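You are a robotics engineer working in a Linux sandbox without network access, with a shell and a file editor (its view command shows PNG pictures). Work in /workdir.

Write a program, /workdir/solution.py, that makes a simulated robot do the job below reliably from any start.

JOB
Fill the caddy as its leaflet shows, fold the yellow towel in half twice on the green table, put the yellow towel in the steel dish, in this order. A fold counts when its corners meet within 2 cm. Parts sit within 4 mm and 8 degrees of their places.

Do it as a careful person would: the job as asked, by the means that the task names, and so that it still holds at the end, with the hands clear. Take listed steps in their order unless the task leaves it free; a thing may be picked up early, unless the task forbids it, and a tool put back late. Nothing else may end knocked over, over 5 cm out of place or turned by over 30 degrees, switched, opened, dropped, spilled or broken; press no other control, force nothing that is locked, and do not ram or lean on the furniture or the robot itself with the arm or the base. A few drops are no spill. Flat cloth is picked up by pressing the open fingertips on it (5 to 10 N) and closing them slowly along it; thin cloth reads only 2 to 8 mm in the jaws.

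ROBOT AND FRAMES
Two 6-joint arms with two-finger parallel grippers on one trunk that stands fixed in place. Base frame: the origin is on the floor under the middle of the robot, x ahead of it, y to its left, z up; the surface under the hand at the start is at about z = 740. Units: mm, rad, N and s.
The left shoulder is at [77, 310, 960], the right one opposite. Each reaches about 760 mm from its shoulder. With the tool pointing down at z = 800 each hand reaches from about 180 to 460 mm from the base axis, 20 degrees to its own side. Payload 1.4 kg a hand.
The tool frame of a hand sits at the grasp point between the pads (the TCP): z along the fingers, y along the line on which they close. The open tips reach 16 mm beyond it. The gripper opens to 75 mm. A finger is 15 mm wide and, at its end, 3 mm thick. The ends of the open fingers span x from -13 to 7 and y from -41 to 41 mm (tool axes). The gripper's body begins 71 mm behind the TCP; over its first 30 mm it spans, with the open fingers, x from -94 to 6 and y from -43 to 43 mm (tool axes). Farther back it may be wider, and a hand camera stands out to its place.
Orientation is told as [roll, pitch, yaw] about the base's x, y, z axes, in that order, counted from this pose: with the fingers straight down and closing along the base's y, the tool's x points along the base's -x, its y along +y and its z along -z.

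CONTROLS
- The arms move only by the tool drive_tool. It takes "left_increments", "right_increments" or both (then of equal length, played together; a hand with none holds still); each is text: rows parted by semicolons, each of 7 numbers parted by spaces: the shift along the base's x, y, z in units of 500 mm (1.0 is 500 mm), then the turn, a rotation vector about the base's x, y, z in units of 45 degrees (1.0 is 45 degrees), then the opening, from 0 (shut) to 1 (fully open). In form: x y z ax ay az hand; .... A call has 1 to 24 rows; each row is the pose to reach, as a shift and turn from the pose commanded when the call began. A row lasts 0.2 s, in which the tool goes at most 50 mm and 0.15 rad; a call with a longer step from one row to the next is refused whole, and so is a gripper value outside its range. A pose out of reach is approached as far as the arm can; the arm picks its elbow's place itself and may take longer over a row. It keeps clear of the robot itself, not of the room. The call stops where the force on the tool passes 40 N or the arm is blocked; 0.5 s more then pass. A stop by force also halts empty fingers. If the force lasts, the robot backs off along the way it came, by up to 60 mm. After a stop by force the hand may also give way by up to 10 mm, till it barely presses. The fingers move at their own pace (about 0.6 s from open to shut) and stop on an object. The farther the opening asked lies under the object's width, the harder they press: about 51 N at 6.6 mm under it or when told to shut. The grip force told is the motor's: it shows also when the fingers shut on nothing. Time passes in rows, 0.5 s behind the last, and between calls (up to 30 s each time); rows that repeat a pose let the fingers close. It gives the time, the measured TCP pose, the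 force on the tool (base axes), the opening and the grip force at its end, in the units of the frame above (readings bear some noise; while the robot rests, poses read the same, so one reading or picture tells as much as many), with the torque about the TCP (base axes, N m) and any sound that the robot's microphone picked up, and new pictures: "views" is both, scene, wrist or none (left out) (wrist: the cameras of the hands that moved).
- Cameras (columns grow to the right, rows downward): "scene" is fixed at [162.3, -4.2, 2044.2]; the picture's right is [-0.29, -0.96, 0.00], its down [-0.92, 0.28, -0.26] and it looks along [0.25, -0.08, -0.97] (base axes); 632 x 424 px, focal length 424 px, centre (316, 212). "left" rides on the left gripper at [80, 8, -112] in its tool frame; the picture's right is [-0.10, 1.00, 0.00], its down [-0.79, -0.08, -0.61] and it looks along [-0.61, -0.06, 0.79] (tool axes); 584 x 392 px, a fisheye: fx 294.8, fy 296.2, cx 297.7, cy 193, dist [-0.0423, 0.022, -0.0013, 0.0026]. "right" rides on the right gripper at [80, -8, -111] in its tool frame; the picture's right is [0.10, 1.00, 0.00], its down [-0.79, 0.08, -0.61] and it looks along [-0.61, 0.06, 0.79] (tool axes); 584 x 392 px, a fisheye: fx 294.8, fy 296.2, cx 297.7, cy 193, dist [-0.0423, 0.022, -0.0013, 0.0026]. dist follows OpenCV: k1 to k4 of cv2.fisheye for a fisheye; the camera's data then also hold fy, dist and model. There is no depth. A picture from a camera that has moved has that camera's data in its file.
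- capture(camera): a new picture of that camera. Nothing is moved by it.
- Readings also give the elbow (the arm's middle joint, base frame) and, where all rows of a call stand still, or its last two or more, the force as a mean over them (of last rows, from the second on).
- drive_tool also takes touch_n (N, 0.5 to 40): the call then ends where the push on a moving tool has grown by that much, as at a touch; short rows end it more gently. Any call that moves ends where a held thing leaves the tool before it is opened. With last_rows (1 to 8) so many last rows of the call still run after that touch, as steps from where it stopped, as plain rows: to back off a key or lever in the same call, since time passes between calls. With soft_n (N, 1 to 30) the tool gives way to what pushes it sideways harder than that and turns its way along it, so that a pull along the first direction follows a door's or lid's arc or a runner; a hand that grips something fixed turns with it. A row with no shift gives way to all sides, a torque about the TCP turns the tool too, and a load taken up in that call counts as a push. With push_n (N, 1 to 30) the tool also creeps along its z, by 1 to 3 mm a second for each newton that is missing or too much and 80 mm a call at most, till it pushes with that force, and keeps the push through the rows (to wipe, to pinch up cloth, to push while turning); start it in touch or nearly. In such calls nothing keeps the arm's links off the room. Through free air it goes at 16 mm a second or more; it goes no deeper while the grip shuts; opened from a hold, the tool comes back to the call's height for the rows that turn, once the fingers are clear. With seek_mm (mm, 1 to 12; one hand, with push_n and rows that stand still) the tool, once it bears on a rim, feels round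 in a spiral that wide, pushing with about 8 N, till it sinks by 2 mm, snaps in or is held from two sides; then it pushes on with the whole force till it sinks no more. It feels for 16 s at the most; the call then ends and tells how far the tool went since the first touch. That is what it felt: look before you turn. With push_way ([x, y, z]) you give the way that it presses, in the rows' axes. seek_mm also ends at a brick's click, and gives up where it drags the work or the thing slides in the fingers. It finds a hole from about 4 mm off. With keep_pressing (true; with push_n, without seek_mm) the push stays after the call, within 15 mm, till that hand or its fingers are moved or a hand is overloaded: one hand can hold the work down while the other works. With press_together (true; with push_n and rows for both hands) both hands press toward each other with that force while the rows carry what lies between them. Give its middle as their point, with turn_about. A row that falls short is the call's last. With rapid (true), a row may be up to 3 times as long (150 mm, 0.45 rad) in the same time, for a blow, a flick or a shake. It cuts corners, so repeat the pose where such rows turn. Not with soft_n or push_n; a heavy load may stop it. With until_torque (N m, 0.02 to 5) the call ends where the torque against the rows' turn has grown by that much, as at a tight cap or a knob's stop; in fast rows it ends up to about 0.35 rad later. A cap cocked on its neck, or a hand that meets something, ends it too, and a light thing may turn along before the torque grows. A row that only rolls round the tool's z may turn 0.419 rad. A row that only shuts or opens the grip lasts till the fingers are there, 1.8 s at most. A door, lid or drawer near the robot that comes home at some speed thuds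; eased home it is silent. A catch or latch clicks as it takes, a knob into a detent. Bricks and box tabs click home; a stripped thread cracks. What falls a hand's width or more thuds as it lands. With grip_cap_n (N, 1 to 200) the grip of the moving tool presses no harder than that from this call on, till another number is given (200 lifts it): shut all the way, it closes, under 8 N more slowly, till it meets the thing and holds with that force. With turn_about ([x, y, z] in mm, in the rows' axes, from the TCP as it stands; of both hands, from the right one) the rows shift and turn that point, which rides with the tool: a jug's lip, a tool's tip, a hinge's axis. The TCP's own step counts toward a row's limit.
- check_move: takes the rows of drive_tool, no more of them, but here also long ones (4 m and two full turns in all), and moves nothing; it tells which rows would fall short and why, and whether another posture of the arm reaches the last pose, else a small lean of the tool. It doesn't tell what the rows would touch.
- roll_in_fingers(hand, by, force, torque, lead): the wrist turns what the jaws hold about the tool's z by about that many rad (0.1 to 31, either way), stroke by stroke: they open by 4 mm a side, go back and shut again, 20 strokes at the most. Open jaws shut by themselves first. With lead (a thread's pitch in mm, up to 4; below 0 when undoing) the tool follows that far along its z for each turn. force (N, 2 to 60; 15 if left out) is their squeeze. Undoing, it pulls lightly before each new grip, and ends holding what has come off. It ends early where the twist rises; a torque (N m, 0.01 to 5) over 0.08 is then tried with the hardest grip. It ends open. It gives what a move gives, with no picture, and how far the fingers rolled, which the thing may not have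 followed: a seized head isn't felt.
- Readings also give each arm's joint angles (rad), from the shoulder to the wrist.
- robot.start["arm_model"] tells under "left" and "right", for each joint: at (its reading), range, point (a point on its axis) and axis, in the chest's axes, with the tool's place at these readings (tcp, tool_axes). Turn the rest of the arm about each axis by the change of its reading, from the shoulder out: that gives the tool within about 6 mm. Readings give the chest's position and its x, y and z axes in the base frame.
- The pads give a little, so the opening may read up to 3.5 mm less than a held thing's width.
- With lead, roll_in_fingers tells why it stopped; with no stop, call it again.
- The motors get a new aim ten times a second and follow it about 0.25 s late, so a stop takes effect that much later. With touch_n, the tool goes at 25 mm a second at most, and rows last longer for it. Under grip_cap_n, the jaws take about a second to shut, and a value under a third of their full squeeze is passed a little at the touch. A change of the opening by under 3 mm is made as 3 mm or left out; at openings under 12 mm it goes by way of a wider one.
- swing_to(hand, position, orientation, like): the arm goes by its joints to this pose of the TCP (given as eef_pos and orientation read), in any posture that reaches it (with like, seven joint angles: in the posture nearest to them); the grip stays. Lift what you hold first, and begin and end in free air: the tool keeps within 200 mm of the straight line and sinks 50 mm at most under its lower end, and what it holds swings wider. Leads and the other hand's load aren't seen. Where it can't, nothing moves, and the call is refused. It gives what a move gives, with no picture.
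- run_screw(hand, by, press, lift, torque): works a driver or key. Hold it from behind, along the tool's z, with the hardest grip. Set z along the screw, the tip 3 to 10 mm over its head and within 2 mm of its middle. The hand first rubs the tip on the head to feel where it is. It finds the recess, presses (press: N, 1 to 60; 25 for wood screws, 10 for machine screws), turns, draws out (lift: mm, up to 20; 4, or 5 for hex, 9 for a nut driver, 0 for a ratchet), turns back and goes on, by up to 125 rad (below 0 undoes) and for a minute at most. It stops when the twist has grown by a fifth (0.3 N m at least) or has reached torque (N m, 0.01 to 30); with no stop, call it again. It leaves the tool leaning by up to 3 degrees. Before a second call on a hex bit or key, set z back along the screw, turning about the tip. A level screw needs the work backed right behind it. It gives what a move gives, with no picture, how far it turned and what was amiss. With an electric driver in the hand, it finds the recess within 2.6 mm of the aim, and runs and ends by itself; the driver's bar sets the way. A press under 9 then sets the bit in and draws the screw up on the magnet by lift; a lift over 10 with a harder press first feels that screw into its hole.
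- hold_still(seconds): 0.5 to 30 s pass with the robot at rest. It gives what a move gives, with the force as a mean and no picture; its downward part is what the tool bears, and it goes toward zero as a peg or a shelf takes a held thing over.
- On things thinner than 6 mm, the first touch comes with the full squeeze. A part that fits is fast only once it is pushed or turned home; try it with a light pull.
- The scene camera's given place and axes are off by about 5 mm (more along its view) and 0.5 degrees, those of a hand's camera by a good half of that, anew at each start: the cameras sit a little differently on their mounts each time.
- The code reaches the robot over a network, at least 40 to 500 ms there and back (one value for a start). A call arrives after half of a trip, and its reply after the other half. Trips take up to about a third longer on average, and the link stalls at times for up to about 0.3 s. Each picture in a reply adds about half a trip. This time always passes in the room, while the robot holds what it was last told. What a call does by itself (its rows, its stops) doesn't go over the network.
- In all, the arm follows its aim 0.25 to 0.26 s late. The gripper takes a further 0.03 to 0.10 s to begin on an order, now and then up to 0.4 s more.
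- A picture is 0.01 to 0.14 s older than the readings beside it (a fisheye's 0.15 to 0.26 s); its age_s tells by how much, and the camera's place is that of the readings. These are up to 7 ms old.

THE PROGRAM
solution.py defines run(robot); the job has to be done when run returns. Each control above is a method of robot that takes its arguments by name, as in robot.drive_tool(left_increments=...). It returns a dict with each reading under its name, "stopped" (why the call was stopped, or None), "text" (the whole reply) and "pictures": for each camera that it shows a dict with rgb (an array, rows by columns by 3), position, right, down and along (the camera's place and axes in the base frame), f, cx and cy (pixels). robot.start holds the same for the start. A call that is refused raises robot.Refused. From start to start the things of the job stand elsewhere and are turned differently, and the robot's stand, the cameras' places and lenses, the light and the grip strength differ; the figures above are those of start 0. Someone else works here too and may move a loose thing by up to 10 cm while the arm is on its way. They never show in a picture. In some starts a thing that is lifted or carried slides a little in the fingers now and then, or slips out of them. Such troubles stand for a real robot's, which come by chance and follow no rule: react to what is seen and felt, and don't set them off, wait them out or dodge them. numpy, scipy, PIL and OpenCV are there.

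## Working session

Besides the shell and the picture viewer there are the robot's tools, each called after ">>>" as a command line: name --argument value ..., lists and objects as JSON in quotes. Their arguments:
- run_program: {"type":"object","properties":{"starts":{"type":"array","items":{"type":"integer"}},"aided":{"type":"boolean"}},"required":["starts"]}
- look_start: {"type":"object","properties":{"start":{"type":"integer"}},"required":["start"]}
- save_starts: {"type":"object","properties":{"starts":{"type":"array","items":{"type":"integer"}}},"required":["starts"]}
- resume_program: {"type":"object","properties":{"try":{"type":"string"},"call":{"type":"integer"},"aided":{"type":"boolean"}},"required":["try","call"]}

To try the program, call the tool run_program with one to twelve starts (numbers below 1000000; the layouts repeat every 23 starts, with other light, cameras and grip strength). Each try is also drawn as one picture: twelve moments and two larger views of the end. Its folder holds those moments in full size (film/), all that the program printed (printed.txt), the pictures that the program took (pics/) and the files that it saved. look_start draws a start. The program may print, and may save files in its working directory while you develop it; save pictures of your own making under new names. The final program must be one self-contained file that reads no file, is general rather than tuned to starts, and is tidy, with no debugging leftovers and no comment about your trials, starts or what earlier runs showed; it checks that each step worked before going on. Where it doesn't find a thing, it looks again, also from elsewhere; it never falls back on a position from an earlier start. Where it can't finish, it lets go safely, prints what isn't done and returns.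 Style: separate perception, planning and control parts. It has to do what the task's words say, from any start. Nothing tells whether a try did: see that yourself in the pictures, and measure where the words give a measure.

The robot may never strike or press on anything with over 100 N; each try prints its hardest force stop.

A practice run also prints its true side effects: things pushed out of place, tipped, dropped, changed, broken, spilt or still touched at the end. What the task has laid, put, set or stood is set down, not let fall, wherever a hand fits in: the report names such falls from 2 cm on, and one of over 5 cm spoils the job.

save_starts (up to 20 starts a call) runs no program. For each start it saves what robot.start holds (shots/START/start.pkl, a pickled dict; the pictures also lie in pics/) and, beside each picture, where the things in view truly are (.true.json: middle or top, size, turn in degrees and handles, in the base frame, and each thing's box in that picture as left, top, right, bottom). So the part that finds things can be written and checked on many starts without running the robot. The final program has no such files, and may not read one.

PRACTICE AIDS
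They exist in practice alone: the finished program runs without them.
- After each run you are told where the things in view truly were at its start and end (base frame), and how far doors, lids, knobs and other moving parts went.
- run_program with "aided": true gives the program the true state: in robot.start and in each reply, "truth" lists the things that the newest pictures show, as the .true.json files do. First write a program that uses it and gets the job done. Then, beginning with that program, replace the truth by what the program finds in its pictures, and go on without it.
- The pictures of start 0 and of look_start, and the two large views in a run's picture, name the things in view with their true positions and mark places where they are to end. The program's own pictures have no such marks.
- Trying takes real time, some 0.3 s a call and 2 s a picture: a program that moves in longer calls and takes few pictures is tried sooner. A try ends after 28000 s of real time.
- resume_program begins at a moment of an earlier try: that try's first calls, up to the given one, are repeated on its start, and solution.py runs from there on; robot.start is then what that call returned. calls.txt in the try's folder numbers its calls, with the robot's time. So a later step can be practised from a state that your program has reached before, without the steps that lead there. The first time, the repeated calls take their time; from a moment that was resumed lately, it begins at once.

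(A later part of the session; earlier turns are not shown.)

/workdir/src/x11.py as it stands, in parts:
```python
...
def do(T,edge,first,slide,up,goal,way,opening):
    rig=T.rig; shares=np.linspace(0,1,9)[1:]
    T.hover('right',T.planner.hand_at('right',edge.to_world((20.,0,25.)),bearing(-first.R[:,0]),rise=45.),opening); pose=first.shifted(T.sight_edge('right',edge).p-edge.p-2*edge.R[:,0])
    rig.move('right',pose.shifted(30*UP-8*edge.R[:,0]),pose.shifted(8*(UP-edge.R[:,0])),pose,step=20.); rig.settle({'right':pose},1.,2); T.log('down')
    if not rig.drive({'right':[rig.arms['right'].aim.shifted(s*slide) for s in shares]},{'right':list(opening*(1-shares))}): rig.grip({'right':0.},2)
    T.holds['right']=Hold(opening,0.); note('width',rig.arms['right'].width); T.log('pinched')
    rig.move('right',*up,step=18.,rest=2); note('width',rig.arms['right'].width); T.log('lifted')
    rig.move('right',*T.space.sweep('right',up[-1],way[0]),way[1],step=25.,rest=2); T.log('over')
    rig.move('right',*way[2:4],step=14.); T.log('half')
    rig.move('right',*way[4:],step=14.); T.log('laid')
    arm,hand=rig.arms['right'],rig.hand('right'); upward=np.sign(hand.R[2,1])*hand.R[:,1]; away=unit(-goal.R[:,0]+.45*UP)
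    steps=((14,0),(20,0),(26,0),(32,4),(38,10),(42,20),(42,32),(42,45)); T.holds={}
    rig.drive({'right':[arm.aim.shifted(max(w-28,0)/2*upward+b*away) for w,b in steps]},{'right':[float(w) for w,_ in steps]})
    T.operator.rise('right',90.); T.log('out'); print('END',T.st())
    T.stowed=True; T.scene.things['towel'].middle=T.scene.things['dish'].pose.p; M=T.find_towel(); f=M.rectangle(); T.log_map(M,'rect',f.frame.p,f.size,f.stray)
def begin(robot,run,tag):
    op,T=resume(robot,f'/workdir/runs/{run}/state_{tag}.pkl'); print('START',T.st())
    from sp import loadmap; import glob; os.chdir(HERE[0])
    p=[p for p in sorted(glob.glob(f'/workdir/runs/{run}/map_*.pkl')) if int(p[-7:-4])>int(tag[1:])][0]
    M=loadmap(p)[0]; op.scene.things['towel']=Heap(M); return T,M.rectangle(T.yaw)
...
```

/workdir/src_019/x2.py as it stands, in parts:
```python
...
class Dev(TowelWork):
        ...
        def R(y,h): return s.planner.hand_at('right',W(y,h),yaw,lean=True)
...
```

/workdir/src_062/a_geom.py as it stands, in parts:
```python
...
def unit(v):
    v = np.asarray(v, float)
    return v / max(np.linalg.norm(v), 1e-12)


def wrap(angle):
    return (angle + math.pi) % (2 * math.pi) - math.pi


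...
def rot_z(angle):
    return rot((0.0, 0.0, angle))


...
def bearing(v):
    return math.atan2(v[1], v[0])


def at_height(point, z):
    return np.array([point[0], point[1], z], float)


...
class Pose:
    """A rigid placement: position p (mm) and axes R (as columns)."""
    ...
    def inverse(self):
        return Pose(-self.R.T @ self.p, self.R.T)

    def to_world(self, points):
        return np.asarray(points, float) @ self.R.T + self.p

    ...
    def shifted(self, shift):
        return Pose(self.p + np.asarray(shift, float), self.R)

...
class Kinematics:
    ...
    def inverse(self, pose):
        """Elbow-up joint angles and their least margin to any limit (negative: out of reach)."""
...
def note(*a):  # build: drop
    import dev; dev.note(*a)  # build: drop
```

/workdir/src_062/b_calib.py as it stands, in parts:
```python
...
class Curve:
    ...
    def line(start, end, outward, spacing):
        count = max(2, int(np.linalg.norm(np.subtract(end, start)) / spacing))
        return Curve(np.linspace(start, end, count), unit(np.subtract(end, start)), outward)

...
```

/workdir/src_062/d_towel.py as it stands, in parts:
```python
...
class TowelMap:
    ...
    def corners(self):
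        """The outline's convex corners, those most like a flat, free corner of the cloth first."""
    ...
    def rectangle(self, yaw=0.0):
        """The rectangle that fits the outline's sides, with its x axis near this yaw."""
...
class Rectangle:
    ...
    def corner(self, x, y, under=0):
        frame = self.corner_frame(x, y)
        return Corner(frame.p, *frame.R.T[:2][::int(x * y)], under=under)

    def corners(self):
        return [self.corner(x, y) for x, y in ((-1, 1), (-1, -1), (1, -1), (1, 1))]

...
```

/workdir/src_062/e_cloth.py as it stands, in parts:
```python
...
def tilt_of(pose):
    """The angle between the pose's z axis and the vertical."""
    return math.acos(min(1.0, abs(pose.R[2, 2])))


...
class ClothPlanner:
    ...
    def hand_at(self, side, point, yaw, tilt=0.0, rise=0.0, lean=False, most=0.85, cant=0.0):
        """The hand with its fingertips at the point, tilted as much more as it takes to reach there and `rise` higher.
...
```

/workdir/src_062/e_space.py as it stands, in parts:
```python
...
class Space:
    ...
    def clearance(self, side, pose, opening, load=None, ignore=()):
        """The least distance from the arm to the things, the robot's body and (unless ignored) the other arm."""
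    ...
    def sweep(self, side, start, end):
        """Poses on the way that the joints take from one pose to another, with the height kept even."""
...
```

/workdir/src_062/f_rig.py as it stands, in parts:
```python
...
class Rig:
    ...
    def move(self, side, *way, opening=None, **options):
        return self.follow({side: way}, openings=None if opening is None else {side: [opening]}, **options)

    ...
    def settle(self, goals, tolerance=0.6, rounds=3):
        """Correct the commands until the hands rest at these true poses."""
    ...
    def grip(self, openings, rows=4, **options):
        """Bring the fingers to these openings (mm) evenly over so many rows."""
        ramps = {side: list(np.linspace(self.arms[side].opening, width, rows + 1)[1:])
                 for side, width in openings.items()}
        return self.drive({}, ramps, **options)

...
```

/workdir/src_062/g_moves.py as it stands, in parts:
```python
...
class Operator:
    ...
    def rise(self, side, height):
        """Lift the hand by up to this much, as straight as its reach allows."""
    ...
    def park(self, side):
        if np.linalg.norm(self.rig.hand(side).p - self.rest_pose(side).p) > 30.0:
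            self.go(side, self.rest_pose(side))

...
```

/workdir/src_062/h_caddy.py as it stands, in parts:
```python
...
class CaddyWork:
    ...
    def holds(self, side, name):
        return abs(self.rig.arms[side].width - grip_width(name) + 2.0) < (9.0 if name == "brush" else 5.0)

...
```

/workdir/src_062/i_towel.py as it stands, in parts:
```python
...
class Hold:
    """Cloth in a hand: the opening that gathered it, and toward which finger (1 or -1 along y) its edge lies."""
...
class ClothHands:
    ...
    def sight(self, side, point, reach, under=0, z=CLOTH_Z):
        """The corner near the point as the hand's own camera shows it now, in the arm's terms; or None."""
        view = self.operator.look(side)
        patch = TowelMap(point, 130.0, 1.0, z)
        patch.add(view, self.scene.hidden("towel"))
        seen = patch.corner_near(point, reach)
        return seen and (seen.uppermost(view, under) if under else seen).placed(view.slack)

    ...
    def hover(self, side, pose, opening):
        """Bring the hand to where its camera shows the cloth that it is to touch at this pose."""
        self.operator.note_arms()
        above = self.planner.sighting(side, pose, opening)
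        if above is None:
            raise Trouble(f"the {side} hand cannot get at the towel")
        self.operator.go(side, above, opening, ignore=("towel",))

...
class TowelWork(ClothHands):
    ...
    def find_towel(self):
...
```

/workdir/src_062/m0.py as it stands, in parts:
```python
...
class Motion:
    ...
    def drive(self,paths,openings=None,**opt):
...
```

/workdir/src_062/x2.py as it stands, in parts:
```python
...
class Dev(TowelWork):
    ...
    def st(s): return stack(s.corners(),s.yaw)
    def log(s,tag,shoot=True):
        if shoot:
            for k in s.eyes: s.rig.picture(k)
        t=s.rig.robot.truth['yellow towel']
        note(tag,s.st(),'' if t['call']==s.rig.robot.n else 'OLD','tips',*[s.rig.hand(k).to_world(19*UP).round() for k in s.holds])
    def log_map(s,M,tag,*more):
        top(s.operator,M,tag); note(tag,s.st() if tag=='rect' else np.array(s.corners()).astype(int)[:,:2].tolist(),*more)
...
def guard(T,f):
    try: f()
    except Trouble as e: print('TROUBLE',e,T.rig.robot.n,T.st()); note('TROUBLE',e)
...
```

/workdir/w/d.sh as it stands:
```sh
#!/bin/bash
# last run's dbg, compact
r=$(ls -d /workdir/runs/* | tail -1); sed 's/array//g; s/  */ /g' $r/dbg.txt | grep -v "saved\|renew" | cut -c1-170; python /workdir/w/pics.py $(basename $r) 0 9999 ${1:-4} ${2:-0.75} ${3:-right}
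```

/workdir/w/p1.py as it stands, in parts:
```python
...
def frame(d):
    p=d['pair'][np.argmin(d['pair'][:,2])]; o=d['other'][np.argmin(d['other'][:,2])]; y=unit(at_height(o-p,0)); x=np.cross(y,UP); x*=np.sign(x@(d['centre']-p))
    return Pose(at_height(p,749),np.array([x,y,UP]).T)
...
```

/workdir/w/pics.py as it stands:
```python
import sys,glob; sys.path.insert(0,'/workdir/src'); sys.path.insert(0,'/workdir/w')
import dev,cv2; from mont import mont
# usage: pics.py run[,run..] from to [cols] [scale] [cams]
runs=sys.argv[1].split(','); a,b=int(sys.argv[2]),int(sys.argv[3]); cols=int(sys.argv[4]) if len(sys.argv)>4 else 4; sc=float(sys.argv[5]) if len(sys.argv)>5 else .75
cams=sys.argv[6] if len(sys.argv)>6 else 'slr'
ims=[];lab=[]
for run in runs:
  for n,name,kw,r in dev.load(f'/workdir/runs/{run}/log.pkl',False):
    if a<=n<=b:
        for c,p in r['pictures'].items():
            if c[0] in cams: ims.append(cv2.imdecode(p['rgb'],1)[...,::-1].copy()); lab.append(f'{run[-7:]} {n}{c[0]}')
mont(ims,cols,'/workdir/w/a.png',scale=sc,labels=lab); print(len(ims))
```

```bash
cd /workdir; sed -i 's/    rig=T.rig; shares=np.linspace(0,1,9)\[1:\]/    rig=T.rig; shares=np.linspace(0,1,9)[1:]; T.operator.park("left")/' src/x11.py; cat src/e_cloth.py; cat src/x2.py src/g_moves.py
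```

```text
from e_transfer import *  # build: drop

# ======================================================================================
# Planning: pinching, dragging and folding cloth
# ======================================================================================
SIGHT_DISTANCE = 90.0
OUTWARD = {"left": 1.0, "right": -1.0}
INWARD_HEM = {"left": "ahead", "right": "behind"}
# Dragged by a corner, the bulk of the cloth follows this far behind, with the short hem at this angle to it.
TRAIL, TRAIL_ANGLE = 200.0, 0.6


def tilt_of(pose):
    """The angle between the pose's z axis and the vertical."""
    return math.acos(min(1.0, abs(pose.R[2, 2])))


def polyline(points, spacing):
    """Points along the straight lines through these, at most `spacing` apart, without the first one."""
    return np.vstack([np.linspace(start, end, 2 + int(np.linalg.norm(end - start) / spacing))[1:]
                      for start, end in zip(points[:-1], points[1:])])


def trail(path, bulk):
    """Where the bulk of the cloth is while a corner goes along the path."""
    places = []
    for point in path:
        bulk = point + (bulk - point) * min(1.0, TRAIL / (np.linalg.norm(bulk - point) + 1e-6))
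        places.append(bulk)
    return np.array(places)


def first_found(choices):
    return next((choice for choice in choices if choice is not None), None)


class Grasp:
    """A way to pinch so many layers: the fingers' opening and push, and how far the outer tip stands beyond the edge.

    If it does, it stands on the table and turns the edge up; else both tips gather a ridge.
    """

    def __init__(self, layers, opening, out, force, inset=None):
        self.layers, self.opening, self.out, self.force = layers, opening, out, force
        inner = LAYER * layers * 0.55
        self.height, self.cant = (inner / 2, math.asin(inner / opening)) if out > 0.0 else (1.0 + LAYER * (layers - 1), 0.0)
        self.inset = inset or 8.0 + 8.0 * layers
        self.least = 2.6 * layers - 1.4


# By layers, in the order in which they are tried.
BY_EDGE = {1: [Grasp(1, 40.0, 10.0, 7.0), Grasp(1, 48.0, 10.0, 8.0), Grasp(1, 52.0, 12.0, 10.0)],
           2: [Grasp(2, 48.0, 10.0, 11.0, 42.0), Grasp(2, 52.0, 12.0, 12.0, 42.0), Grasp(2, 58.0, 12.0, 13.0, 42.0)],
           4: [Grasp(4, 70.0, 10.0, 14.0, 70.0), Grasp(4, 75.0, 12.0, 17.0, 70.0)]}
UPPER_EDGE = [Grasp(1, 36.0, 6.0, 3.0), Grasp(1, 34.0, 3.0, 1.5), Grasp(1, 38.0, 7.0, 4.5)]
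FROM_TOP = [Grasp(1, 40.0, -8.0, 6.0), Grasp(1, 48.0, -8.0, 7.0), Grasp(1, 56.0, -8.0, 8.0)]
# A single layer that is held by its faces reads no more than this.
SINGLE_LAYER = 3.3


def grasps_for(corner):
    return BY_EDGE[1][:1] * (corner.flaw < FLAT_FLAW) + FROM_TOP


class Pinch:
    """Two fingertips that close across a corner's hem "ahead" or "behind", by the first of these grasps.

    The hand looks along that hem (sense 1) or back (sense -1), turned by `toe` and with its tips tilted by `tilt`.
    """

    def __init__(self, side, corner, hem, grasps, sense=1.0, tilt=0.0, toe=0.0, rim=CLOTH_Z):
        self.side, self.corner, self.hem, self.grasps, self.grasp = side, corner, hem, grasps, grasps[0]
        self.sense, self.tilt, self.toe, self.rim, self.opening = sense, tilt, toe, rim, grasps[0].opening
        along, beside = (corner.ahead, corner.behind) if hem == "ahead" else (corner.behind, corner.ahead)
        inward, depth = unit(beside - (beside @ along) * along), self.opening - self.grasp.out
        self.yaw, self.across = bearing(sense * along) + toe, rot_z(toe) @ inward
        self.cant = self.grasp.cant * np.sign(np.cross(heading(self.yaw), inward)[2])
        slant = np.clip((beside @ along) / max(beside @ inward, 0.1), 0.0, 0.5)
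        self.inset = self.grasp.inset + depth * slant + self.opening / 2 * abs(math.sin(toe))
        self.point = at_height(corner.point + self.inset * along + (depth - self.opening / 2) * inward,
                               TABLE_Z + self.grasp.height + LAYER * corner.under)

    def anew(self, corner, grasps, more_tilt=0.0):
        return Pinch(self.side, corner, self.hem, grasps, self.sense, self.tilt + more_tilt, self.toe, self.rim)


def hem_pinch(side, corner):
    """One of the two pinches that hold a hem: the hands face each other, tilted and toed out to make room."""
    tilt, toe = (0.15, 0.0) if side == "left" else (0.3, -0.3)
    return Pinch(side, corner, INWARD_HEM[side], BY_EDGE[1] + FROM_TOP[:2], 1.0, tilt, toe)


class Scoop:
    """A leaning hand that shuts on an edge of the cloth, from below and above. The frame's x runs inward from the edge."""

    OPENING, CANT = 52.0, 0.6
    START = np.array([OPENING / 2 * math.cos(CANT), 0.0, 3.0 + (OPENING / 2 + 2.5) * math.sin(CANT)])
    END = np.array([OPENING * math.cos(CANT) - 4.0, 0.0, 8.0])

    def __init__(self, side, edge, pose):
        self.side, self.edge, self.pose, self.slide = side, edge, pose, edge.R @ (self.END - self.START)


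# The held hem's way, as (ahead, height) from the line on which the corners are to meet: the towel hangs free,
# its lower half is draped on the table, and the hem comes back over it.
HANG, DRAPE, OVER = (-30.0, 400.0), ((15.0, 365.0), (112.0, 273.0), (243.0, 135.0)), ((177.0, 119.0), (115.0, 92.0))
# So much of the cloth falls beyond the fingers that let go of a hem.
STUB = 17.0
# In the second fold the inner layer gains on the outer one. Part of that is allowed for by laying the hem askew in the first.
SKEW = Pose((0.0, -5.0, 0.0), rot_z(10.0 / TOWEL_LENGTH))


class Page:
    """The second fold: the left side of the once folded towel is turned over onto its right side, like a page.

    The right hand has that side by the hems and the left one farther on. They lean apart to make room, and past
    the top the left one lets go. Stops are (across, height, the right hand's cant) from the corner that stays.
    """

    HOLDS = {"right": 42.0, "left": 165.0}
    RISING, FALLING = ((232.0, 75.0, 0.3), (175.0, 128.0, 0.3)), ((120.0, 120.0, 0.45), (85.0, 92.0, 0.7))
    LAYING = ((52.0, 48.0, 0.9), (32.0, 24.0, 0.9))

    def __init__(self, planner, folded):
        self.planner, self.base = planner, Pose(at_height(folded.corner(-1, -1).point, TABLE_Z), folded.frame.R)
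        self.pinch = Pinch("right", folded.corner(-1, 1), "behind", BY_EDGE[2], rim=CLOTH_Z + LAYER / 2)
        edge = self.base @ Pose((self.HOLDS["left"], folded.size[1] + 5.0, 0.0), rot_z(-math.pi / 2))
        self.scoop = Scoop("left", edge, self.hand("left", edge.to_world(Scoop.START), -Scoop.CANT, Scoop.OPENING))

    def hand(self, side, point, cant, opening=36.0):
        pose = self.planner.hand_at(side, point, bearing(self.base.R[:, 0]), cant=cant, most=0.4)
        return pose if self.planner.free(side, pose, opening) else None

    def at(self, side, across, height, cant):
        return self.hand(side, self.base.to_world((self.HOLDS[side], across, height)), cant)

    def both(self, across, height, cant):
        """The two hands at a stop, or None."""
        for more in np.arange(0.0, 0.5, 0.05):
            hands = {"right": self.at("right", across, height, cant + more / 2),
                     "left": self.at("left", across, height, -Scoop.CANT - more)}
            if None not in hands.values() and self.planner.apart(hands, 36.0 if height < 100.0 > across else 5.0):
                return hands
        return None

    def is_feasible(self):
        return bool(self.scoop.pose and self.planner.pinch_hand(self.pinch) and all(self.at("right", *stop) for stop in self.LAYING)
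                    and all(self.both(*stop) for stop in self.FALLING + self.RISING))

    def result(self):
        return Rectangle(self.base @ Pose((*TWICE_FOLDED / 2, CLOTH_Z - TABLE_Z), np.eye(3)), TWICE_FOLDED)


class Drag:
    """A corner's way over the table, as the poses of the hand that has pinched it.

    With `partner`, the hand keeps its hold, and the hem's other corner is expected there.
    """

    def __init__(self, pinch, way, cost=0.0, partner=None):
        self.pinch, self.way, self.cost, self.partner = pinch, way, cost, partner
        self.point = pinch.point


class Haul:
    """The heap's way over the table, as the first and last pose of the hand that has its middle."""

    def __init__(self, side, first, last):
        self.side, self.first, self.last, self.point = side, first, last, first.p


class Stance:
    """How a hand that has taken a corner roughly is to stand while the towel hangs, in the terms of a hem's pinch."""

    def __init__(self, inset, toe):
        self.inset, self.toe, self.tilt, self.opening = inset, toe, 0.0, 0.0


class Pair:
    """Two corners that the hands take at once to lay the towel out: the pinch and the stance of each hand."""

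    def __init__(self, pinches, stances):
        self.pinches, self.stances = pinches, stances
        self.point = np.mean([pinch.point for pinch in pinches.values()], axis=0)


class ClothPlanner:
    """Chooses where the towel is spread and folded, and the hands' poses on it."""

    def __init__(self, space):
        self.space, self.scene = space, space.scene

    def caddy_berth(self):
        """The least y of the caddy's middle that leaves room for the towel."""
        return min(270.0, self.scene.calibration.table.p[1] + TABLE_HALF[1] - CADDY_HALF[0] - 30.0)

    def front(self):
        """The place before the robot, between the caddy and the dish, at which the towel is spread."""
        calibration, dish = self.scene.calibration, self.scene.things["dish"].pose
        dish_edge = dish.p[1] + np.abs(dish.R[1, :2]) @ DISH_HALF[:2]
        y = max(min(-50.0, calibration.caddy.p[1] - CADDY_HALF[0] - 200.0), dish_edge + 220.0)
        return np.array([max(350.0, calibration.table.p[0] - TABLE_HALF[0] + 110.0), y, CLOTH_Z])

    def room(self, points, *but):
        """The distance of each point on the table from its edges and from the things on it."""
        gaps = [thing.distance(points + 5.0 * UP) for name, thing in self.scene.things.items()
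                if name not in ("towel", *but) and name not in self.scene.seated]
        return np.min([*gaps, self.scene.calibration.inside_table(points)], axis=0)

    def room_for(self, cloth):
        return self.room(polyline([corner.point for corner in cloth.corners() * 2][:5], 40.0)).min()

    def hand_at(self, side, point, yaw, tilt=0.0, rise=0.0, lean=False, most=0.85, cant=0.0):
        """The hand with its fingertips at the point, tilted as much more as it takes to reach there and `rise` higher.

        Without `lean` it tilts about the line on which the fingers close, so that both tips stay level.
        None if `most` is not enough.
        """
        azimuth = self.space.kinematics[side].azimuth(point)
        for more in np.arange(0.0, most + 0.01, 0.05):
            axes = (rot(-more * heading(azimuth + math.pi / 2)) @ hand_axes(yaw, tilt) if lean
                    else hand_axes(yaw, tilt + more * np.sign(math.cos(yaw - azimuth)), cant))
            pose = tip_pose(point, axes)
            if self.space.reaches(side, pose, 0.12) and self.space.reaches(side, pose.shifted(rise * UP), 0.08):
                return pose
        return None

    def free(self, side, pose, opening, *ignore):
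        return pose is not None and self.space.clearance(side, pose, opening, ignore=("towel", "arm", *ignore)) > 6.0

    def pinch_hand(self, pinch):
        """The hand's pose for the pinch, or None."""
        pose = self.hand_at(pinch.side, pinch.point, pinch.yaw, pinch.tilt, 45.0, most=max(0.7 - pinch.tilt, 0.0), cant=pinch.cant)
        return pose if self.free(pinch.side, pose, pinch.opening) else None

    def beside(self, pinch):
        """The pinch, tilted as much more as it takes to keep clear of the other hand, and the hand's pose for it."""
        for more in np.arange(0.0, 0.26, 0.05):
            tilted = pinch.anew(pinch.corner, pinch.grasps, more)
            pose = self.pinch_hand(tilted)
            if pose and self.space.clearance(pinch.side, pose, pinch.opening, ignore=("towel",)) > 5.0:
                return tilted, pose
        return pinch, None

    def sighting(self, side, pose, opening):
        """A pose a little way back from this one, from which the hand's camera shows what the fingers will touch; or None."""
        sign = np.sign(wrap(self.space.kinematics[side].azimuth(pose.p) - bearing(-pose.R[:, 0])))
        for turn, far in itertools.product((0.0, 0.15, 0.3, -0.15), (SIGHT_DISTANCE, 0.75 * SIGHT_DISTANCE)):
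            axes = rot_z(sign * turn) @ pose.R
            back = Pose(pose.p - far * axes[:, 2], axes)
            back = self.space.lifted(side, back, back.p[2])
            if back and np.linalg.norm(back.p - pose.p) < 1.3 * far and self.space.clearance(side, back, opening, ignore=("towel",)) > 3.0:
                return back
        return None

    def apart(self, hands, opening):
        return self.space.gap(*(self.space.balls(side, pose, opening) for side, pose in hands.items())) > 18.0

    # ---- Spreading ----

    def drag_way(self, pinch, path, turns, down):
        """The hand's poses that take the pinched corner along the path, turned by these angles, and maybe down; or None."""
        way, grasp = [], pinch.point + 10.0 * pinch.across - pinch.corner.point
        heights = np.where(self.scene.things["dish"].distance(path + 5.0 * UP) < 70.0, 60.0, 38.0)
        for point, turn, height in zip(path, turns, heights):
            last = down and len(way) == len(path) - 1
            point = at_height(point + rot_z(turn) @ grasp, CLOTH_Z + (0.0 if last else height))
            level = self.hand_at(pinch.side, point, pinch.yaw + turn, rise=45.0, most=0.7) if last else None
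            way.append(level or self.hand_at(pinch.side, point, pinch.yaw + turn, rise=45.0, lean=True, most=0.7))
            if not self.free(pinch.side, way[-1], pinch.opening):
                return None
        return way

    def drag_by(self, pinch, path, inwards, down=True):
        """The drag by this pinch along the path, with the cloth about toward `inwards` from the corner; or None."""
        turns = np.unwrap([0.0] + [bearing(inward) - bearing(pinch.corner.inward) for inward in inwards])[1:]
        shares = np.arange(1, len(path) + 1) / len(path)
        first = self.pinch_hand(pinch)
        for slack in (0.0, 0.3, -0.3, 0.6, -0.6, 0.9, -0.9) if first is not None else ():
            way = self.drag_way(pinch, path, turns * np.minimum(3.0 * shares, 1.0) + slack * shares, down)
            if way is not None:
                return Drag(pinch, way, abs(slack) + 2.0 * tilt_of(first) + tilt_of(way[-1]) + 3.0 * abs(way[-1].R[2, 1]))
        return None

    def drag(self, sides, corner, hem, path, inwards):
        """The best drag of the corner along the path, or None. A pinch across `hem` leaves the cloth flatter."""
        drags = [self.drag_by(Pinch(side, corner, across, grasps_for(corner), sense), path, inwards)
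                 for side, across, sense in itertools.product(sides, ("ahead", "behind"), (1.0, -1.0))]
< truncated lines 289-402 >
...esh):
        """Moves that bring a short hem nearer to being held at both ends, the most promising first; or None for each.

        With `afresh`, laying the towel out anew goes before dragging it about.
        """
        hems, tips = towel.hems(left_at), towel.tips()
        ends = [(hem.left, hem.right) for hem in hems if max(hem.left.flaw, hem.right.flaw) < BUNCHED_FLAW]
        pairs = (self.pair(corners, 1.4) for corners in ends + list(itertools.combinations(tips[:4], 2)))
        yield from (self.tug(towel, hem) for hem in hems)
        yield from pairs if afresh else (self.pair(corners, 0.9) for corners in ends)
        yield from (self.align(towel, hem) for hem in hems)
        yield from (self.stretch(towel, corner, np.arange(0.95, 1.6, 0.1)) for corner in tips[:1])
        yield from pairs if towel.area > 0.55 * TOWEL_WIDTH * TOWEL_LENGTH else ()
        yield self.haul(towel)
        yield from pairs
        for corner in tips[:4]:
            yield self.stretch(towel, corner, np.arange(-0.25, 2.1, 0.15))

    # ---- Folding ----

    def hem_hands(self, pinches, line, span, ahead, height, lean=True):
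        """The hands that hold a side of this span stretched, `ahead` of a line on the table and `height` above it; or None."""
        hands = {}
        for side, pinch in pinches.items():
            point = line.to_world((ahead, OUTWARD[side] * (span / 2 - pinch.inset - 1.5), height))
            yaw = bearing(-OUTWARD[side] * line.R[:, 1]) + pinch.toe
            hands[side] = self.hand_at(side, point, yaw, pinch.tilt, 0.0 if lean else 45.0, lean, 1.1)
            if not self.free(side, hands[side], 0.0 if lean else pinch.opening):
                return None
        return hands if self.apart(hands, 10.0) else None

    def site(self, pinches, length, place, stops, suits=bool):
        """The line near `place` (x, y, yaw) from which the held cloth is to lie ahead over this length; or None.

        The hands have to reach the stops there, and the cloth as it will lie has to suit what follows.
        """
        steps = itertools.product((0.0, 20.0, -20.0, -40.0), np.arange(-120.0, 121.0, 20.0), (0.0, 0.1, -0.1, 0.2, -0.2))
        choices = []
        for step in steps:
            x, y, yaw = np.add(place, step)
            line = Pose((x, y, CLOTH_Z), rot_z(yaw))
            cloth = Rectangle(line.shifted(length / 2 * line.R[:, 0]), np.array([length, TOWEL_WIDTH]))
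            room = self.room_for(cloth)
            if room > 15.0:
                choices.append((np.linalg.norm(np.multiply(step, (1.5, 1.0, 250.0))) - 2.0 * min(room, 50.0), line, cloth))
        for _, line, cloth in sorted(choices, key=lambda choice: choice[0]):
            if all(self.hem_hands(pinches, line, TOWEL_WIDTH, *stop) for stop in stops) and suits(cloth):
                return line
        return None

    def fold_site(self, pinches):
        """The line on the table at which the first fold's corners are to meet; or None."""
        def suits(folded, play):
            pages = [Page(self, Rectangle(folded.frame.shifted(shift), folded.size)) for shift in play]
            return all(page.is_feasible() for page in pages) and self.stowing(pages[0].result()) is not None

        stops = [HANG, *DRAPE, *OVER, (0.0, 2.0, False), (55.0, 2.0, False)]
        plays = ([(0.0, 0.0, 0.0), (30.0, 10.0, 0.0), (30.0, -10.0, 0.0), (-15.0, 0.0, 0.0)], [(0.0, 0.0, 0.0)])
        return first_found(self.site(pinches, ONCE_FOLDED[0], (320.0, -70.0, 0.0), stops, lambda folded: suits(folded, play))
                           for play in plays)

    def flat_site(self, pinches):
        """The line from which the towel can be laid out, and the hem's way over as much of its length as has room; or None."""
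        for length in (TOWEL_LENGTH, TOWEL_LENGTH - 40.0, TOWEL_LENGTH - 80.0):
            way = (*DRAPE, (length - 25.0, 40.0), (length + 5.0, 10.0))
            line = self.site(pinches, length, (330.0, -70.0, 0.0), (HANG, *way))
            if line is not None:
                return line, way
        return None

    # ---- Stowing ----

    def into_dish(self, grip, length, turn):
        """The right hand's poses that set the hanging towel's end on the dish's floor and lay it down from there; or None.

        The hand is turned by `grip` against the towel, which is to lie turned by `turn` in the dish.
        """
        dish, hang = self.scene.things["dish"].pose, length - 33.0
        floor = Pose(at_height(dish.p, DISH_FLOOR), rot_z(wrap(2 * bearing(dish.R[:, 0])) / 2 + turn))
        stops = [(0.0, hang + 65.0), (0.0, hang + 10.0)]
        stops += [(-hang * ahead, 3.0 * LAYER + hang * height) for ahead, height in ((0.3, 0.8), (0.65, 0.5), (0.97, 0.15), (1.04, 0.0))]
        for shift in (12.0, 24.0):
            way = [self.hand_at("right", floor.to_world((length / 2 + shift + ahead, 0.0, height)), bearing(floor.R[:, 0]) + grip,
                                lean=ahead > -0.9 * hang, most=0.6) for ahead, height in stops]
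            if all(self.free("right", pose, opening, "dish") for pose, opening in zip(way, [12.0] * 5 + [FULL_OPENING])):
                return way
        return None

    def stowing(self, folded):
        """The drag that takes the twice folded towel by the middle of its hems and lays it in the dish; or None."""
        for toe, (sense, turn) in itertools.product((0.0, 0.15, 0.3), ((1.0, 0.0), (-1.0, math.pi), (-1.0, 0.0))):
            pinch = Pinch("right", folded.corner(-1, 1), "ahead", BY_EDGE[4], sense, 0.0, sense * toe)
            way = self.pinch_hand(pinch) and self.into_dish(pinch.yaw - bearing(folded.frame.R[:, 0]), folded.size[0], turn)
            if way is not None:
                return Drag(pinch, way)
        return None
"""dev-only: towel experiments"""
from j_job import *
import j_job
from x1 import ticket,save,resume,tow
import dev,pickle,os,traceback
def top(op,M,tag):
    c=np.array(op.rig.robot.truth['yellow towel']['own_corners']); n=op.rig.robot.n
    im=np.nan_to_num(M.rgb).clip(0,255).astype(np.uint8)[::-1,::-1,::-1].copy(); px=lambda q:(int(M.grid.shape[1]-1-M.grid.cells(q)[1]),int(M.grid.shape[0]-1-M.grid.cells(q)[0]))
    for i,q in enumerate(c): cv2.circle(im,px(q),1,(0,0,255),-1); cv2.putText(im,str(i),(px(q)[0]+(-12,4,4,-12)[i],px(q)[1]+(12,-3,12,-3)[i]),0,.35,(0,0,255),1)
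    for q in M.corners()[:5] if tag!='rect' else (): cv2.putText(im,'%.1f'%q.flaw,(px(q.point-30*q.inward)[0]-10,px(q.point-30*q.inward)[1]+4),0,.4,(255,255,255),1)
    o=px(M.middle) if M.area else (130,130); o=np.clip(o,130,M.grid.shape[0]-130); cv2.imwrite(f'top_{n:03d}_{tag}.png',im[o[1]-130:o[1]+130,o[0]-130:o[0]+130]); pickle.dump((M.grid,M.rgb,M.quality,M.bare,c),open(f'map_{n:03d}.pkl','wb'))
def stack(c,yaw=0.):
    """corner offsets in a frame of this yaw, lowest first"""
    c=np.array(c); i=lambda v:str(np.round(v).astype(int).tolist()).replace(' ',''); R=rot_z(-yaw)
    if distance.pdist(c[:,:2]).max()<120:
        k=np.argsort(c[:,2]); c=c[k]; return 'four '+''.join(map(str,k))+i(c[0])+' '+' '.join(i(R@(q-c[0])) for q in c[1:])+' max %.0f'%distance.pdist(c[:,:2]).max()
    out=[]
    for pair in sorted(((0,1),(2,3)),key=lambda p:-(R@c[p[0]])[1]):
        a,b=sorted(c[list(pair)],key=lambda q:q[2]); out.append(i(a)+i(R@(b-a)))
    return 'pairs '+' '.join(out)
CAP=[560]
class Capped(Exception): pass
class Dev(TowelWork):
    yaw=0.; film=False; eyes=('right',)
    def corners(s): return s.rig.robot.truth['yellow towel']['own_corners']
    def st(s): return stack(s.corners(),s.yaw)
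    def log(s,tag,shoot=True):
        if shoot:
            for k in s.eyes: s.rig.picture(k)
        t=s.rig.robot.truth['yellow towel']
        note(tag,s.st(),'' if t['call']==s.rig.robot.n else 'OLD','tips',*[s.rig.hand(k).to_world(19*UP).round() for k in s.holds])
    def log_map(s,M,tag,*more):
        top(s.operator,M,tag); note(tag,s.st() if tag=='rect' else np.array(s.corners()).astype(int)[:,:2].tolist(),*more)
    def lift(s,site): s.yaw=bearing(site.R[:,0]); super().lift(site)
    def advance(s):
        if s.rig.robot.n>CAP[0]+(60 if s.folds==2 else 0) and not s.stowed: raise Capped()
        save(s.operator,'r%03d'%s.rig.robot.n,s); print('round',s.rig.robot.n,s.folds,s.st() if s.folds else '')
        return super().advance()
    def fold_again(s,page):
        super().fold_again(page); note('==',s.st())
        for k,(x,y,z,yaw,cant) in enumerate(((35,-10,85,0.,.35),(60,30,110,0.,0.))):
            P=s.planner.hand_at('right',page.base.to_world((x,y,z)),s.yaw+yaw,cant=cant)
            if P: s.rig.move('right',P,opening=75.); s.log('extra%d'%k)
def wedge(op):
    pose=op.scene.things['leaflet'].pose; slope=unit((LEAFLET_HEIGHT,0.,LEAFLET_HALF[0]))
    op.scene.things['leaflet']=Block(pose,[slope,slope*(-1,1,1),(0,1,0),(0,-1,0),UP],[LEAFLET_HALF[0]*slope[0]]*2+[LEAFLET_HALF[1]]*2+[LEAFLET_HEIGHT])
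def guard(T,f):
    try: f()
    except Trouble as e: print('TROUBLE',e,T.rig.robot.n,T.st()); note('TROUBLE',e)
class DevCaddy(CaddyWork):
    def fill(s):
        try: super().fill()
        except Trouble as e:
            print('CADDY FAILED',e); note('CADDY FAILED',e); save(s.operator,'failed')
            for side,load in s.operator.loads.items():
                if load: s.set_down(side,load.name)
        save(s.operator,'caddy')
def main(robot):
    j_job.TowelWork=Dev; j_job.CaddyWork=DevCaddy; robot=dev.Recorder(robot)
    try: j_job.run(robot)
    except Capped: print('CAPPED')
    except Exception: print(traceback.format_exc()[-900:]); note(traceback.format_exc())
    print(robot.n,stack(robot.truth['yellow towel']['own_corners']))
from f_rig import *  # build: drop

# Hand poses (x, y, z, yaw, tilt) from which the cameras together see all of the table that the arms reach.
STATIONS = {"left": [(280, 230, 960, -0.15, -0.05), (400, 130, 1000, -0.35, 0.15), (450, 170, 1010, -0.15, 0.45),
                     (460, 400, 1010, 0.1, 0.35), (330, 450, 970, 0.3, 0.05)],
            "right": [(280, -570, 970, -0.6, 0.05), (400, -520, 1010, -0.3, 0.3), (460, -300, 1010, 0.0, 0.45),
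                      (410, -130, 1000, 0.2, 0.2), (260, -110, 960, 0.6, 0.0)]}
STATION_SHIFTS = ((0.0, 0.0, 0.0), (-25.0, 45.0, 25.0), (-10.0, -45.0, -15.0))


class Load:
    """A part in a hand, at `grip` in the tool frame."""

    def __init__(self, name, grip):
        self.name, self.shape, self.grip = name, SHAPES[name], grip

    def balls(self):
        balls = self.shape.balls()
        return np.column_stack([self.grip.to_world(balls[:, :3]), balls[:, 3]])

    def solid(self, hand):
        return Solid(self.shape, hand @ self.grip)


class Operator:
    """Planned moves and looks, shared by the steps of the job."""

    def __init__(self, robot):
        self.rig = Rig(robot)
        self.calibration = self.rig.calibration
        self.scene = Scene(self.calibration)
        self.space = Space(self.scene)
        self.loads = {side: None for side in SIDES}
        self.surveys = 0

    def note_arms(self):
        for side in SIDES:
            self.space.note_arm(side, self.rig.hand(side), self.rig.arms[side].opening)

    def go(self, side, goal, opening=None, ignore=(), lift=0.0, again=True):
        """Take the hand to a true pose through free air, after lifting it straight up by `lift`."""
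        self.note_arms()
        width, load = max(self.rig.arms[side].width, opening or 0.0), self.loads[side]
        start = self.rig.hand(side).shifted(lift * UP)
        way = self.space.route(side, start, goal, width, load and load.balls(), ignore)
        if way is None:
            raise Trouble(f"the {side} hand has no free way")
        first = straight(self.rig.hand(side), start, 20.0) + [start] if lift else []
        if not self.rig.move(side, *first, *way, opening=opening, step=49.5, turn=0.148):
            if again and self.rig.reply["stopped"] is None:
                return self.go(side, goal, opening, ignore, again=False)
            raise Trouble(f"the {side} hand was stopped on its way")
        if goal.p[2] > TABLE_Z + 150.0:
            self.rig.renew_aim(side)
        self.rig.settle({side: goal}, 9.0, 1)
        if np.linalg.norm(self.rig.hand(side).p - goal.p) > 15.0:
            raise Trouble(f"the {side} hand has not arrived")

    def rise(self, side, height):
        """Lift the hand by up to this much, as straight as its reach allows."""
        hand = self.rig.hand(side)
        for rise in np.arange(height, 0.0, -10.0):
            goal = self.space.lifted(side, hand, hand.p[2] + rise)
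            if goal is not None and np.linalg.norm((goal.p - hand.p)[:2]) < 0.4 * rise:
                self.rig.move(side, goal, step=20.0)
                return

    def rest_pose(self, side):
        sign = 1.0 if side == "left" else -1.0
        return Pose((260.0, sign * 520.0, 960.0), hand_axes(sign * 0.8, 0.1))

    def park(self, side):
        if np.linalg.norm(self.rig.hand(side).p - self.rest_pose(side).p) > 30.0:
            self.go(side, self.rest_pose(side))

    def look(self, side, expect_caddy=False):
        """A view from the hand, placed exactly; the scene learns from it."""
        view = self.rig.picture(side)
        held = [load.solid(self.rig.hand(hand)) for hand, load in self.loads.items() if load]
        view.shows_caddy = self.scene.align(view, held)
        if view.shows_caddy is False and expect_caddy:
            view.shows_caddy = self.scene.find_caddy([view], held)
        self.scene.check_parts(view, held)
        return view

    def view(self, side, points, heights, avoid=(), expect_caddy=False):
        """Move the open hand to where its camera shows the points, and look."""
        self.note_arms()
        pose = self.space.viewpoint(side, np.atleast_2d(points), heights, self.rig.hand(side), avoid)
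        if pose is None:
            raise Trouble(f"the {side} hand has no place to look from")
        self.go(side, pose, None if self.loads[side] else FULL_OPENING)
        return self.look(side, expect_caddy)

    def survey(self):
        """Look over the whole table with both hands, from other places each time, and find everything anew."""
        views, shift = [], STATION_SHIFTS[self.surveys % len(STATION_SHIFTS)]
        self.surveys += 1
        for side in SIDES if self.scene.things else ():
            self.park(side)
        for stations in zip(*STATIONS.values()):
            goals = {side: Pose(np.add(station[:3], shift), hand_axes(*station[3:]))
                     for side, station in zip(STATIONS, stations)}
            ways = {side: self.space.sweep(side, self.rig.hand(side), goal) for side, goal in goals.items()}
            self.rig.follow(ways, 49.5, 0.148, rest=2, openings={side: [FULL_OPENING] for side in SIDES})
            views += [self.rig.picture(side) for side in SIDES]
        self.scene.take_in(views, [load.name for load in self.loads.values() if load])
```

>>> resume_program --try "062_start67" --call 334 --aided true

```text
start 67: the program ran to its end; ended at 606 s after 35 calls; force stops 0; side effects: none; picture: runs/065_start67/film.png
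truly, at the start (base frame, mm): wooden caddy middle [292.0, 138.0, 752.0], turned -81.0 degrees; lather bowl middle [388.0, 316.0, 761.0], turned 86.0 degrees; lather brush middle [448.0, 121.0, 785.0], turned 49.0 degrees; wax stick middle [407.0, 28.0, 768.0], turned 94.0 degrees; aftershave flask middle [590.0, 125.0, 785.0], turned 165.0 degrees; talc shaker middle [536.0, 60.0, 777.0], turned -19.0 degrees; beard oil middle [608.0, 265.0, 772.0], turned -174.0 degrees; soap cake middle [510.0, 186.0, 753.0], turned -7.0 degrees; bowl lid middle [531.0, 268.0, 753.0], turned -59.0 degrees; yellow towel middle [463.0, -144.0, 759.0], its own corners [[495.0, -80.0, 743.0], [361.0, -169.0, 752.0], [439.0, -304.0, 743.0], [578.0, -139.0, 745.0]], 33% lying open; green table top [560.0, -150.0, 740.0], turned -90.0 degrees; steel dish top [395.0, -535.0, 744.0], turned -90.0 degrees; steel dish middle [395.0, -535.0, 755.0], turned -90.0 degrees
truly, at the end (base frame, mm): wooden caddy middle [299.0, 266.0, 752.0], turned -91.0 degrees; lather bowl middle [288.0, 332.0, 768.0], turned 42.0 degrees; lather brush middle [319.0, 269.0, 792.0], turned 16.0 degrees; wax stick middle [270.0, 270.0, 775.0], turned 106.0 degrees; aftershave flask middle [316.0, 223.0, 792.0], turned 139.0 degrees; talc shaker middle [281.0, 180.0, 784.0], turned -50.0 degrees; beard oil middle [264.0, 226.0, 779.0], turned 103.0 degrees; bowl lid middle [288.0, 332.0, 796.0], turned -91.0 degrees; yellow towel middle [380.0, -564.0, 762.0], its own corners [[279.0, -576.0, 762.0], [275.0, -610.0, 751.0], [282.0, -610.0, 747.0], [351.0, -622.0, 747.0]], 24% lying open; green table top [560.0, -150.0, 740.0], turned -90.0 degrees; steel dish top [395.0, -535.0, 744.0], turned -90.0 degrees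; steel dish middle [395.0, -535.0, 755.0], turned -90.0 degrees; label feeder middle [441.0, 830.0, 777.0], turned -90.0 degrees
START four 3210[296,-189,744] [6,-4,3] [2,-4,9] [8,10,24] max 15
tilts [0.62, 0.55, 0.3, 0.06, 0.0, 0.35, 0.25, 0.06, 0.24, 0.42, 0.6, 0.6] clear [60, 55]
END four 3210[351,-622,747] [-69,10,0] [-76,10,4] [-73,44,15] max 85
```

```bash
cd /workdir; w/d.sh 4 0.75 right
```

```text
338 edge right [-0.2 -6.1 0. ]
343 down four 3210[296,-189,744] [6,-4,3] [2,-4,9] [8,10,24] max 15 tips
344 width 7.6
346 pinched four 3210[295,-190,744] [6,-5,3] [0,-5,9] [6,10,23] max 16 tips [389. -87. 755.]
347 width 6.8
349 lifted four 3120[351,-118,780] [-10,-44,3] [-9,-22,5] [-27,-50,38] max 56 tips [ 383. -174. 928.]
353 over four 1203[335,-668,743] [21,24,1] [-26,-21,18] [54,23,27] max 92 tips [ 378. -678. 876.]
356 half four 2130[297,-666,751] [-5,-1,4] [82,14,6] [-7,15,32] max 89 tips [ 381. -572. 836.]
359 laid four 3210[352,-622,747] [-70,11,0] [-76,12,4] [-73,46,14] max 87 tips [ 386. -500. 755.]
363 out four 3210[351,-622,747] [-69,10,0] [-76,10,4] [-73,44,15] max 85 tips
369 rect four 3210[351,-622,747] [-69,10,0] [-76,10,4] [-73,44,15] max 85 [ 364.7 -561.1 750. ] [184.8 136.6] 12.58
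11
```

View /workdir/w/a.png

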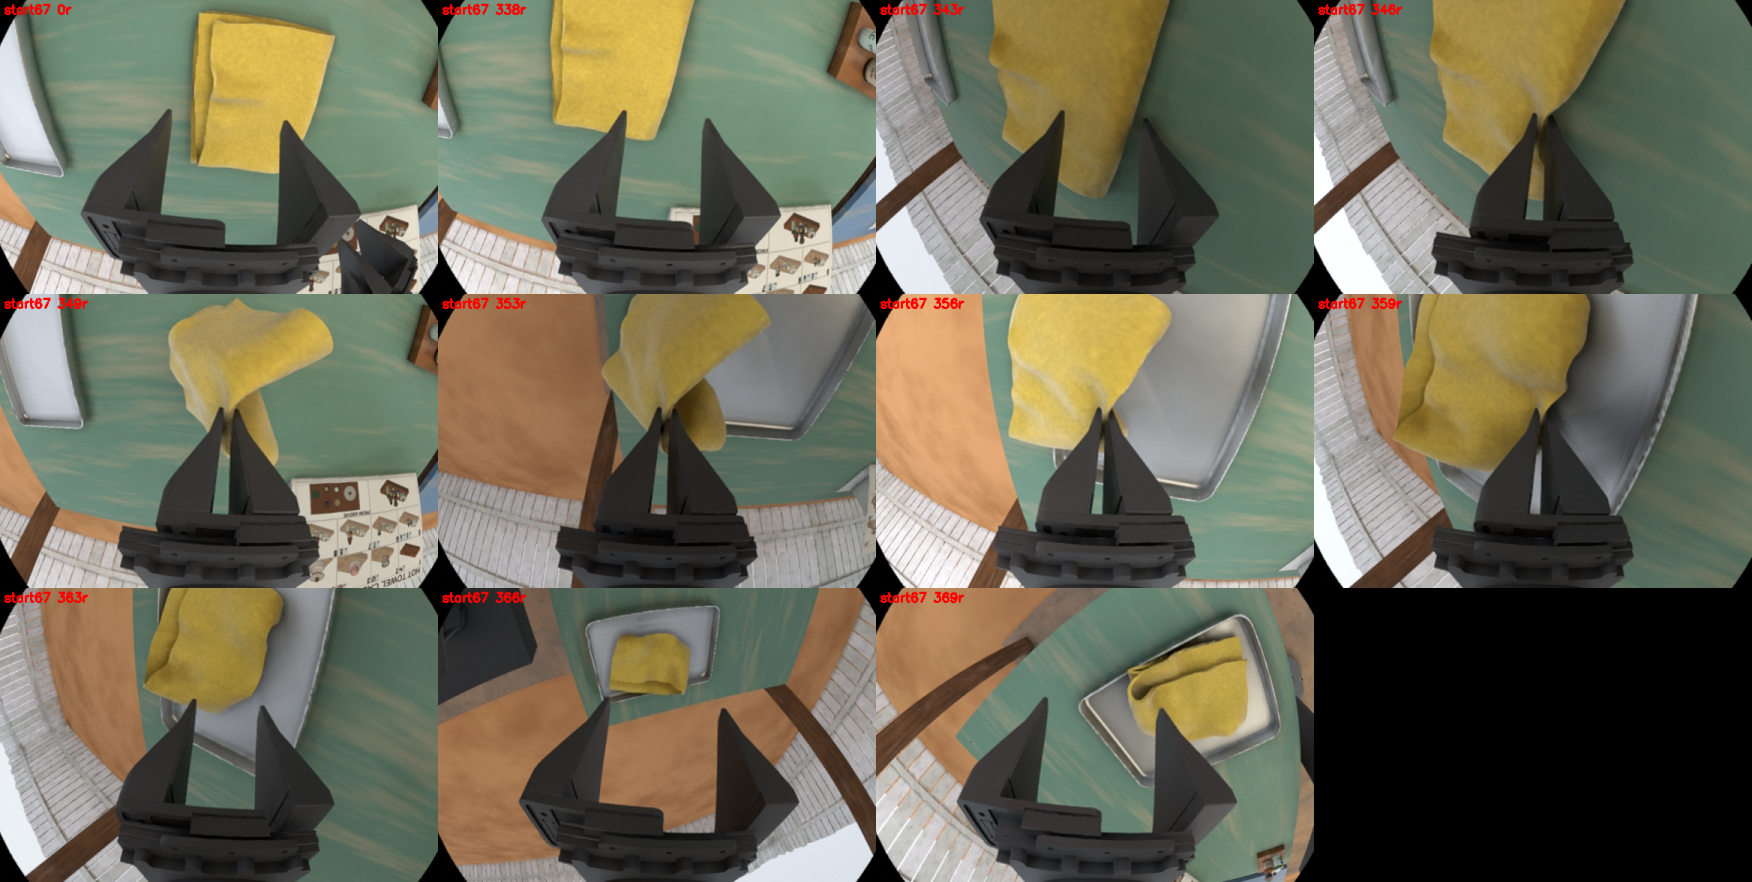

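```bash
cd /workdir; cat > src/x12.py <<'E'
"""dev-only: stow experiments, corner grips"""
from x11 import *
def plan2(T,folded,at=(0.,0.),angle=.64,sense=-1.,cant=.6,opening=60.,shift=0.,lay_cant=None,top_cant=0.,end_z=10.,out=2.,skew=0.):
    C=T.planner; hx,hy=folded.size/2; base=Pose(at_height(folded.frame.p,TABLE_Z),folded.frame.R)
    edge=base@Pose((-hx+at[0],-hy+at[1],0),rot_z(angle)); lay_cant=cant if lay_cant is None else lay_cant
    depth=opening*math.cos(cant)-2.-out
    G=edge.to_world((depth,0,0)); u=unit(base.p-G); line=Pose(G,rot_z(bearing(u)))
    hang=max((at_height(c.point,TABLE_Z)-G)@u for c in folded.corners())
    def hand(frame,p,c):
        return C.hand_at('right',p,bearing(frame.R[:,0])+sense*math.pi/2,cant=-sense*c,most=.6) or C.hand_at('right',p,bearing(frame.R[:,0])+sense*math.pi/2,lean=True,most=.7)
    z0=3+(opening/2+2.5)*math.sin(cant)
    first=hand(edge,edge.to_world((opening/2*math.cos(cant)-out,0,z0)),cant)
    slide=edge.R@np.array([depth-(opening/2*math.cos(cant)-out),0,end_z-z0])
    mix=lambda c,k:top_cant+(c-top_cant)*k
    up=[hand(edge,line.to_world((hang*(1-a),0,hang*h+10)),mix(cant,c)) for a,h,c in ((.97,.25,.9),(.8,.62,.5),(.55,1.,.1),(.5,1.+50/hang,0))]
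    dish=T.scene.things['dish'].pose; floor=Pose(at_height(dish.p,DISH_FLOOR),rot_z(wrap(2*bearing(dish.R[:,0]))/2))
    M=floor@base.inverse(); goal=(M@edge); gl=M@line; gl=gl.shifted(shift*gl.R[:,0])
    stops=[(0.,1+55/hang,0),(0.0,1+5/hang,0),(.2,.9,.2),(.45,.72,.4),(.75,.45,.7),(.98,.2,1),(1.04,end_z/hang,1)]
    way=[hand(goal,gl.to_world((hang*(1-a),0,hang*h)),mix(lay_cant,c)) for a,h,c in stops]
    print('hang',round(hang),'tilts',[P and round(tilt_of(P),2) for P in [first]+up+way],'clear',[P and round(T.space.clearance('right',P,o,ignore=('towel','arm','dish'))) for P,o in ((first,opening),(way[-1],40))])
    return edge,first,slide,up,goal,way,opening
def do2(T,folded,edge,first,slide,up,goal,way,opening,stop=None):
    rig=T.rig; shares=np.linspace(0,1,9)[1:]; T.operator.park("left")
    c=folded.corner(-1,-1)
    T.hover('right',first,opening); seen=T.sight('right',c.point,30.,0,CLOTH_Z+LAYER); note('seen',seen and seen.point-c.point)
    pose=first.shifted(at_height(seen.point-c.point,0.))
    rig.move('right',pose.shifted(30*UP-8*edge.R[:,0]),pose.shifted(8*(UP-edge.R[:,0])),pose,step=20.); rig.settle({'right':pose},1.,2); T.log('down')
    if not rig.drive({'right':[rig.arms['right'].aim.shifted(s*slide) for s in shares]},{'right':list(opening*(1-shares))}): rig.grip({'right':0.},2)
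    T.holds['right']=Hold(opening,0.); note('width',rig.arms['right'].width); T.log('pinched')
    rig.move('right',*up,step=18.,rest=2); note('width',rig.arms['right'].width); T.log('lifted')
    rig.move('right',*T.space.sweep('right',up[-1],way[0]),way[1],step=25.,rest=2); T.log('over')
    rig.move('right',*way[2:4],step=14.); T.log('half')
    rig.move('right',*way[4:],step=14.); T.log('laid')
    arm,hand=rig.arms['right'],rig.hand('right'); upward=np.sign(hand.R[2,1])*hand.R[:,1]; away=unit(-goal.R[:,0]+.45*UP)
    steps=((14,0),(20,0),(26,0),(32,4),(38,10),(42,20),(42,32),(42,45)); T.holds={}
    rig.drive({'right':[arm.aim.shifted(max(w-28,0)/2*upward+b*away) for w,b in steps]},{'right':[float(w) for w,_ in steps]})
    T.operator.rise('right',90.); T.log('out'); print('END',T.st())
    T.stowed=True; T.scene.things['towel'].middle=T.scene.things['dish'].pose.p; M=T.find_towel(); f=M.rectangle(); T.log_map(M,'rect',f.frame.p,f.size,f.stray)
E
cat > solution.py <<'E'
import sys; sys.path.insert(0,'/workdir/src')
from x12 import *
def run(robot):
    T,f=begin(robot,'062_start67','r334')
    guard(T,lambda: do2(T,f,*plan2(T,f)))
E
```

```text
(no output)
```

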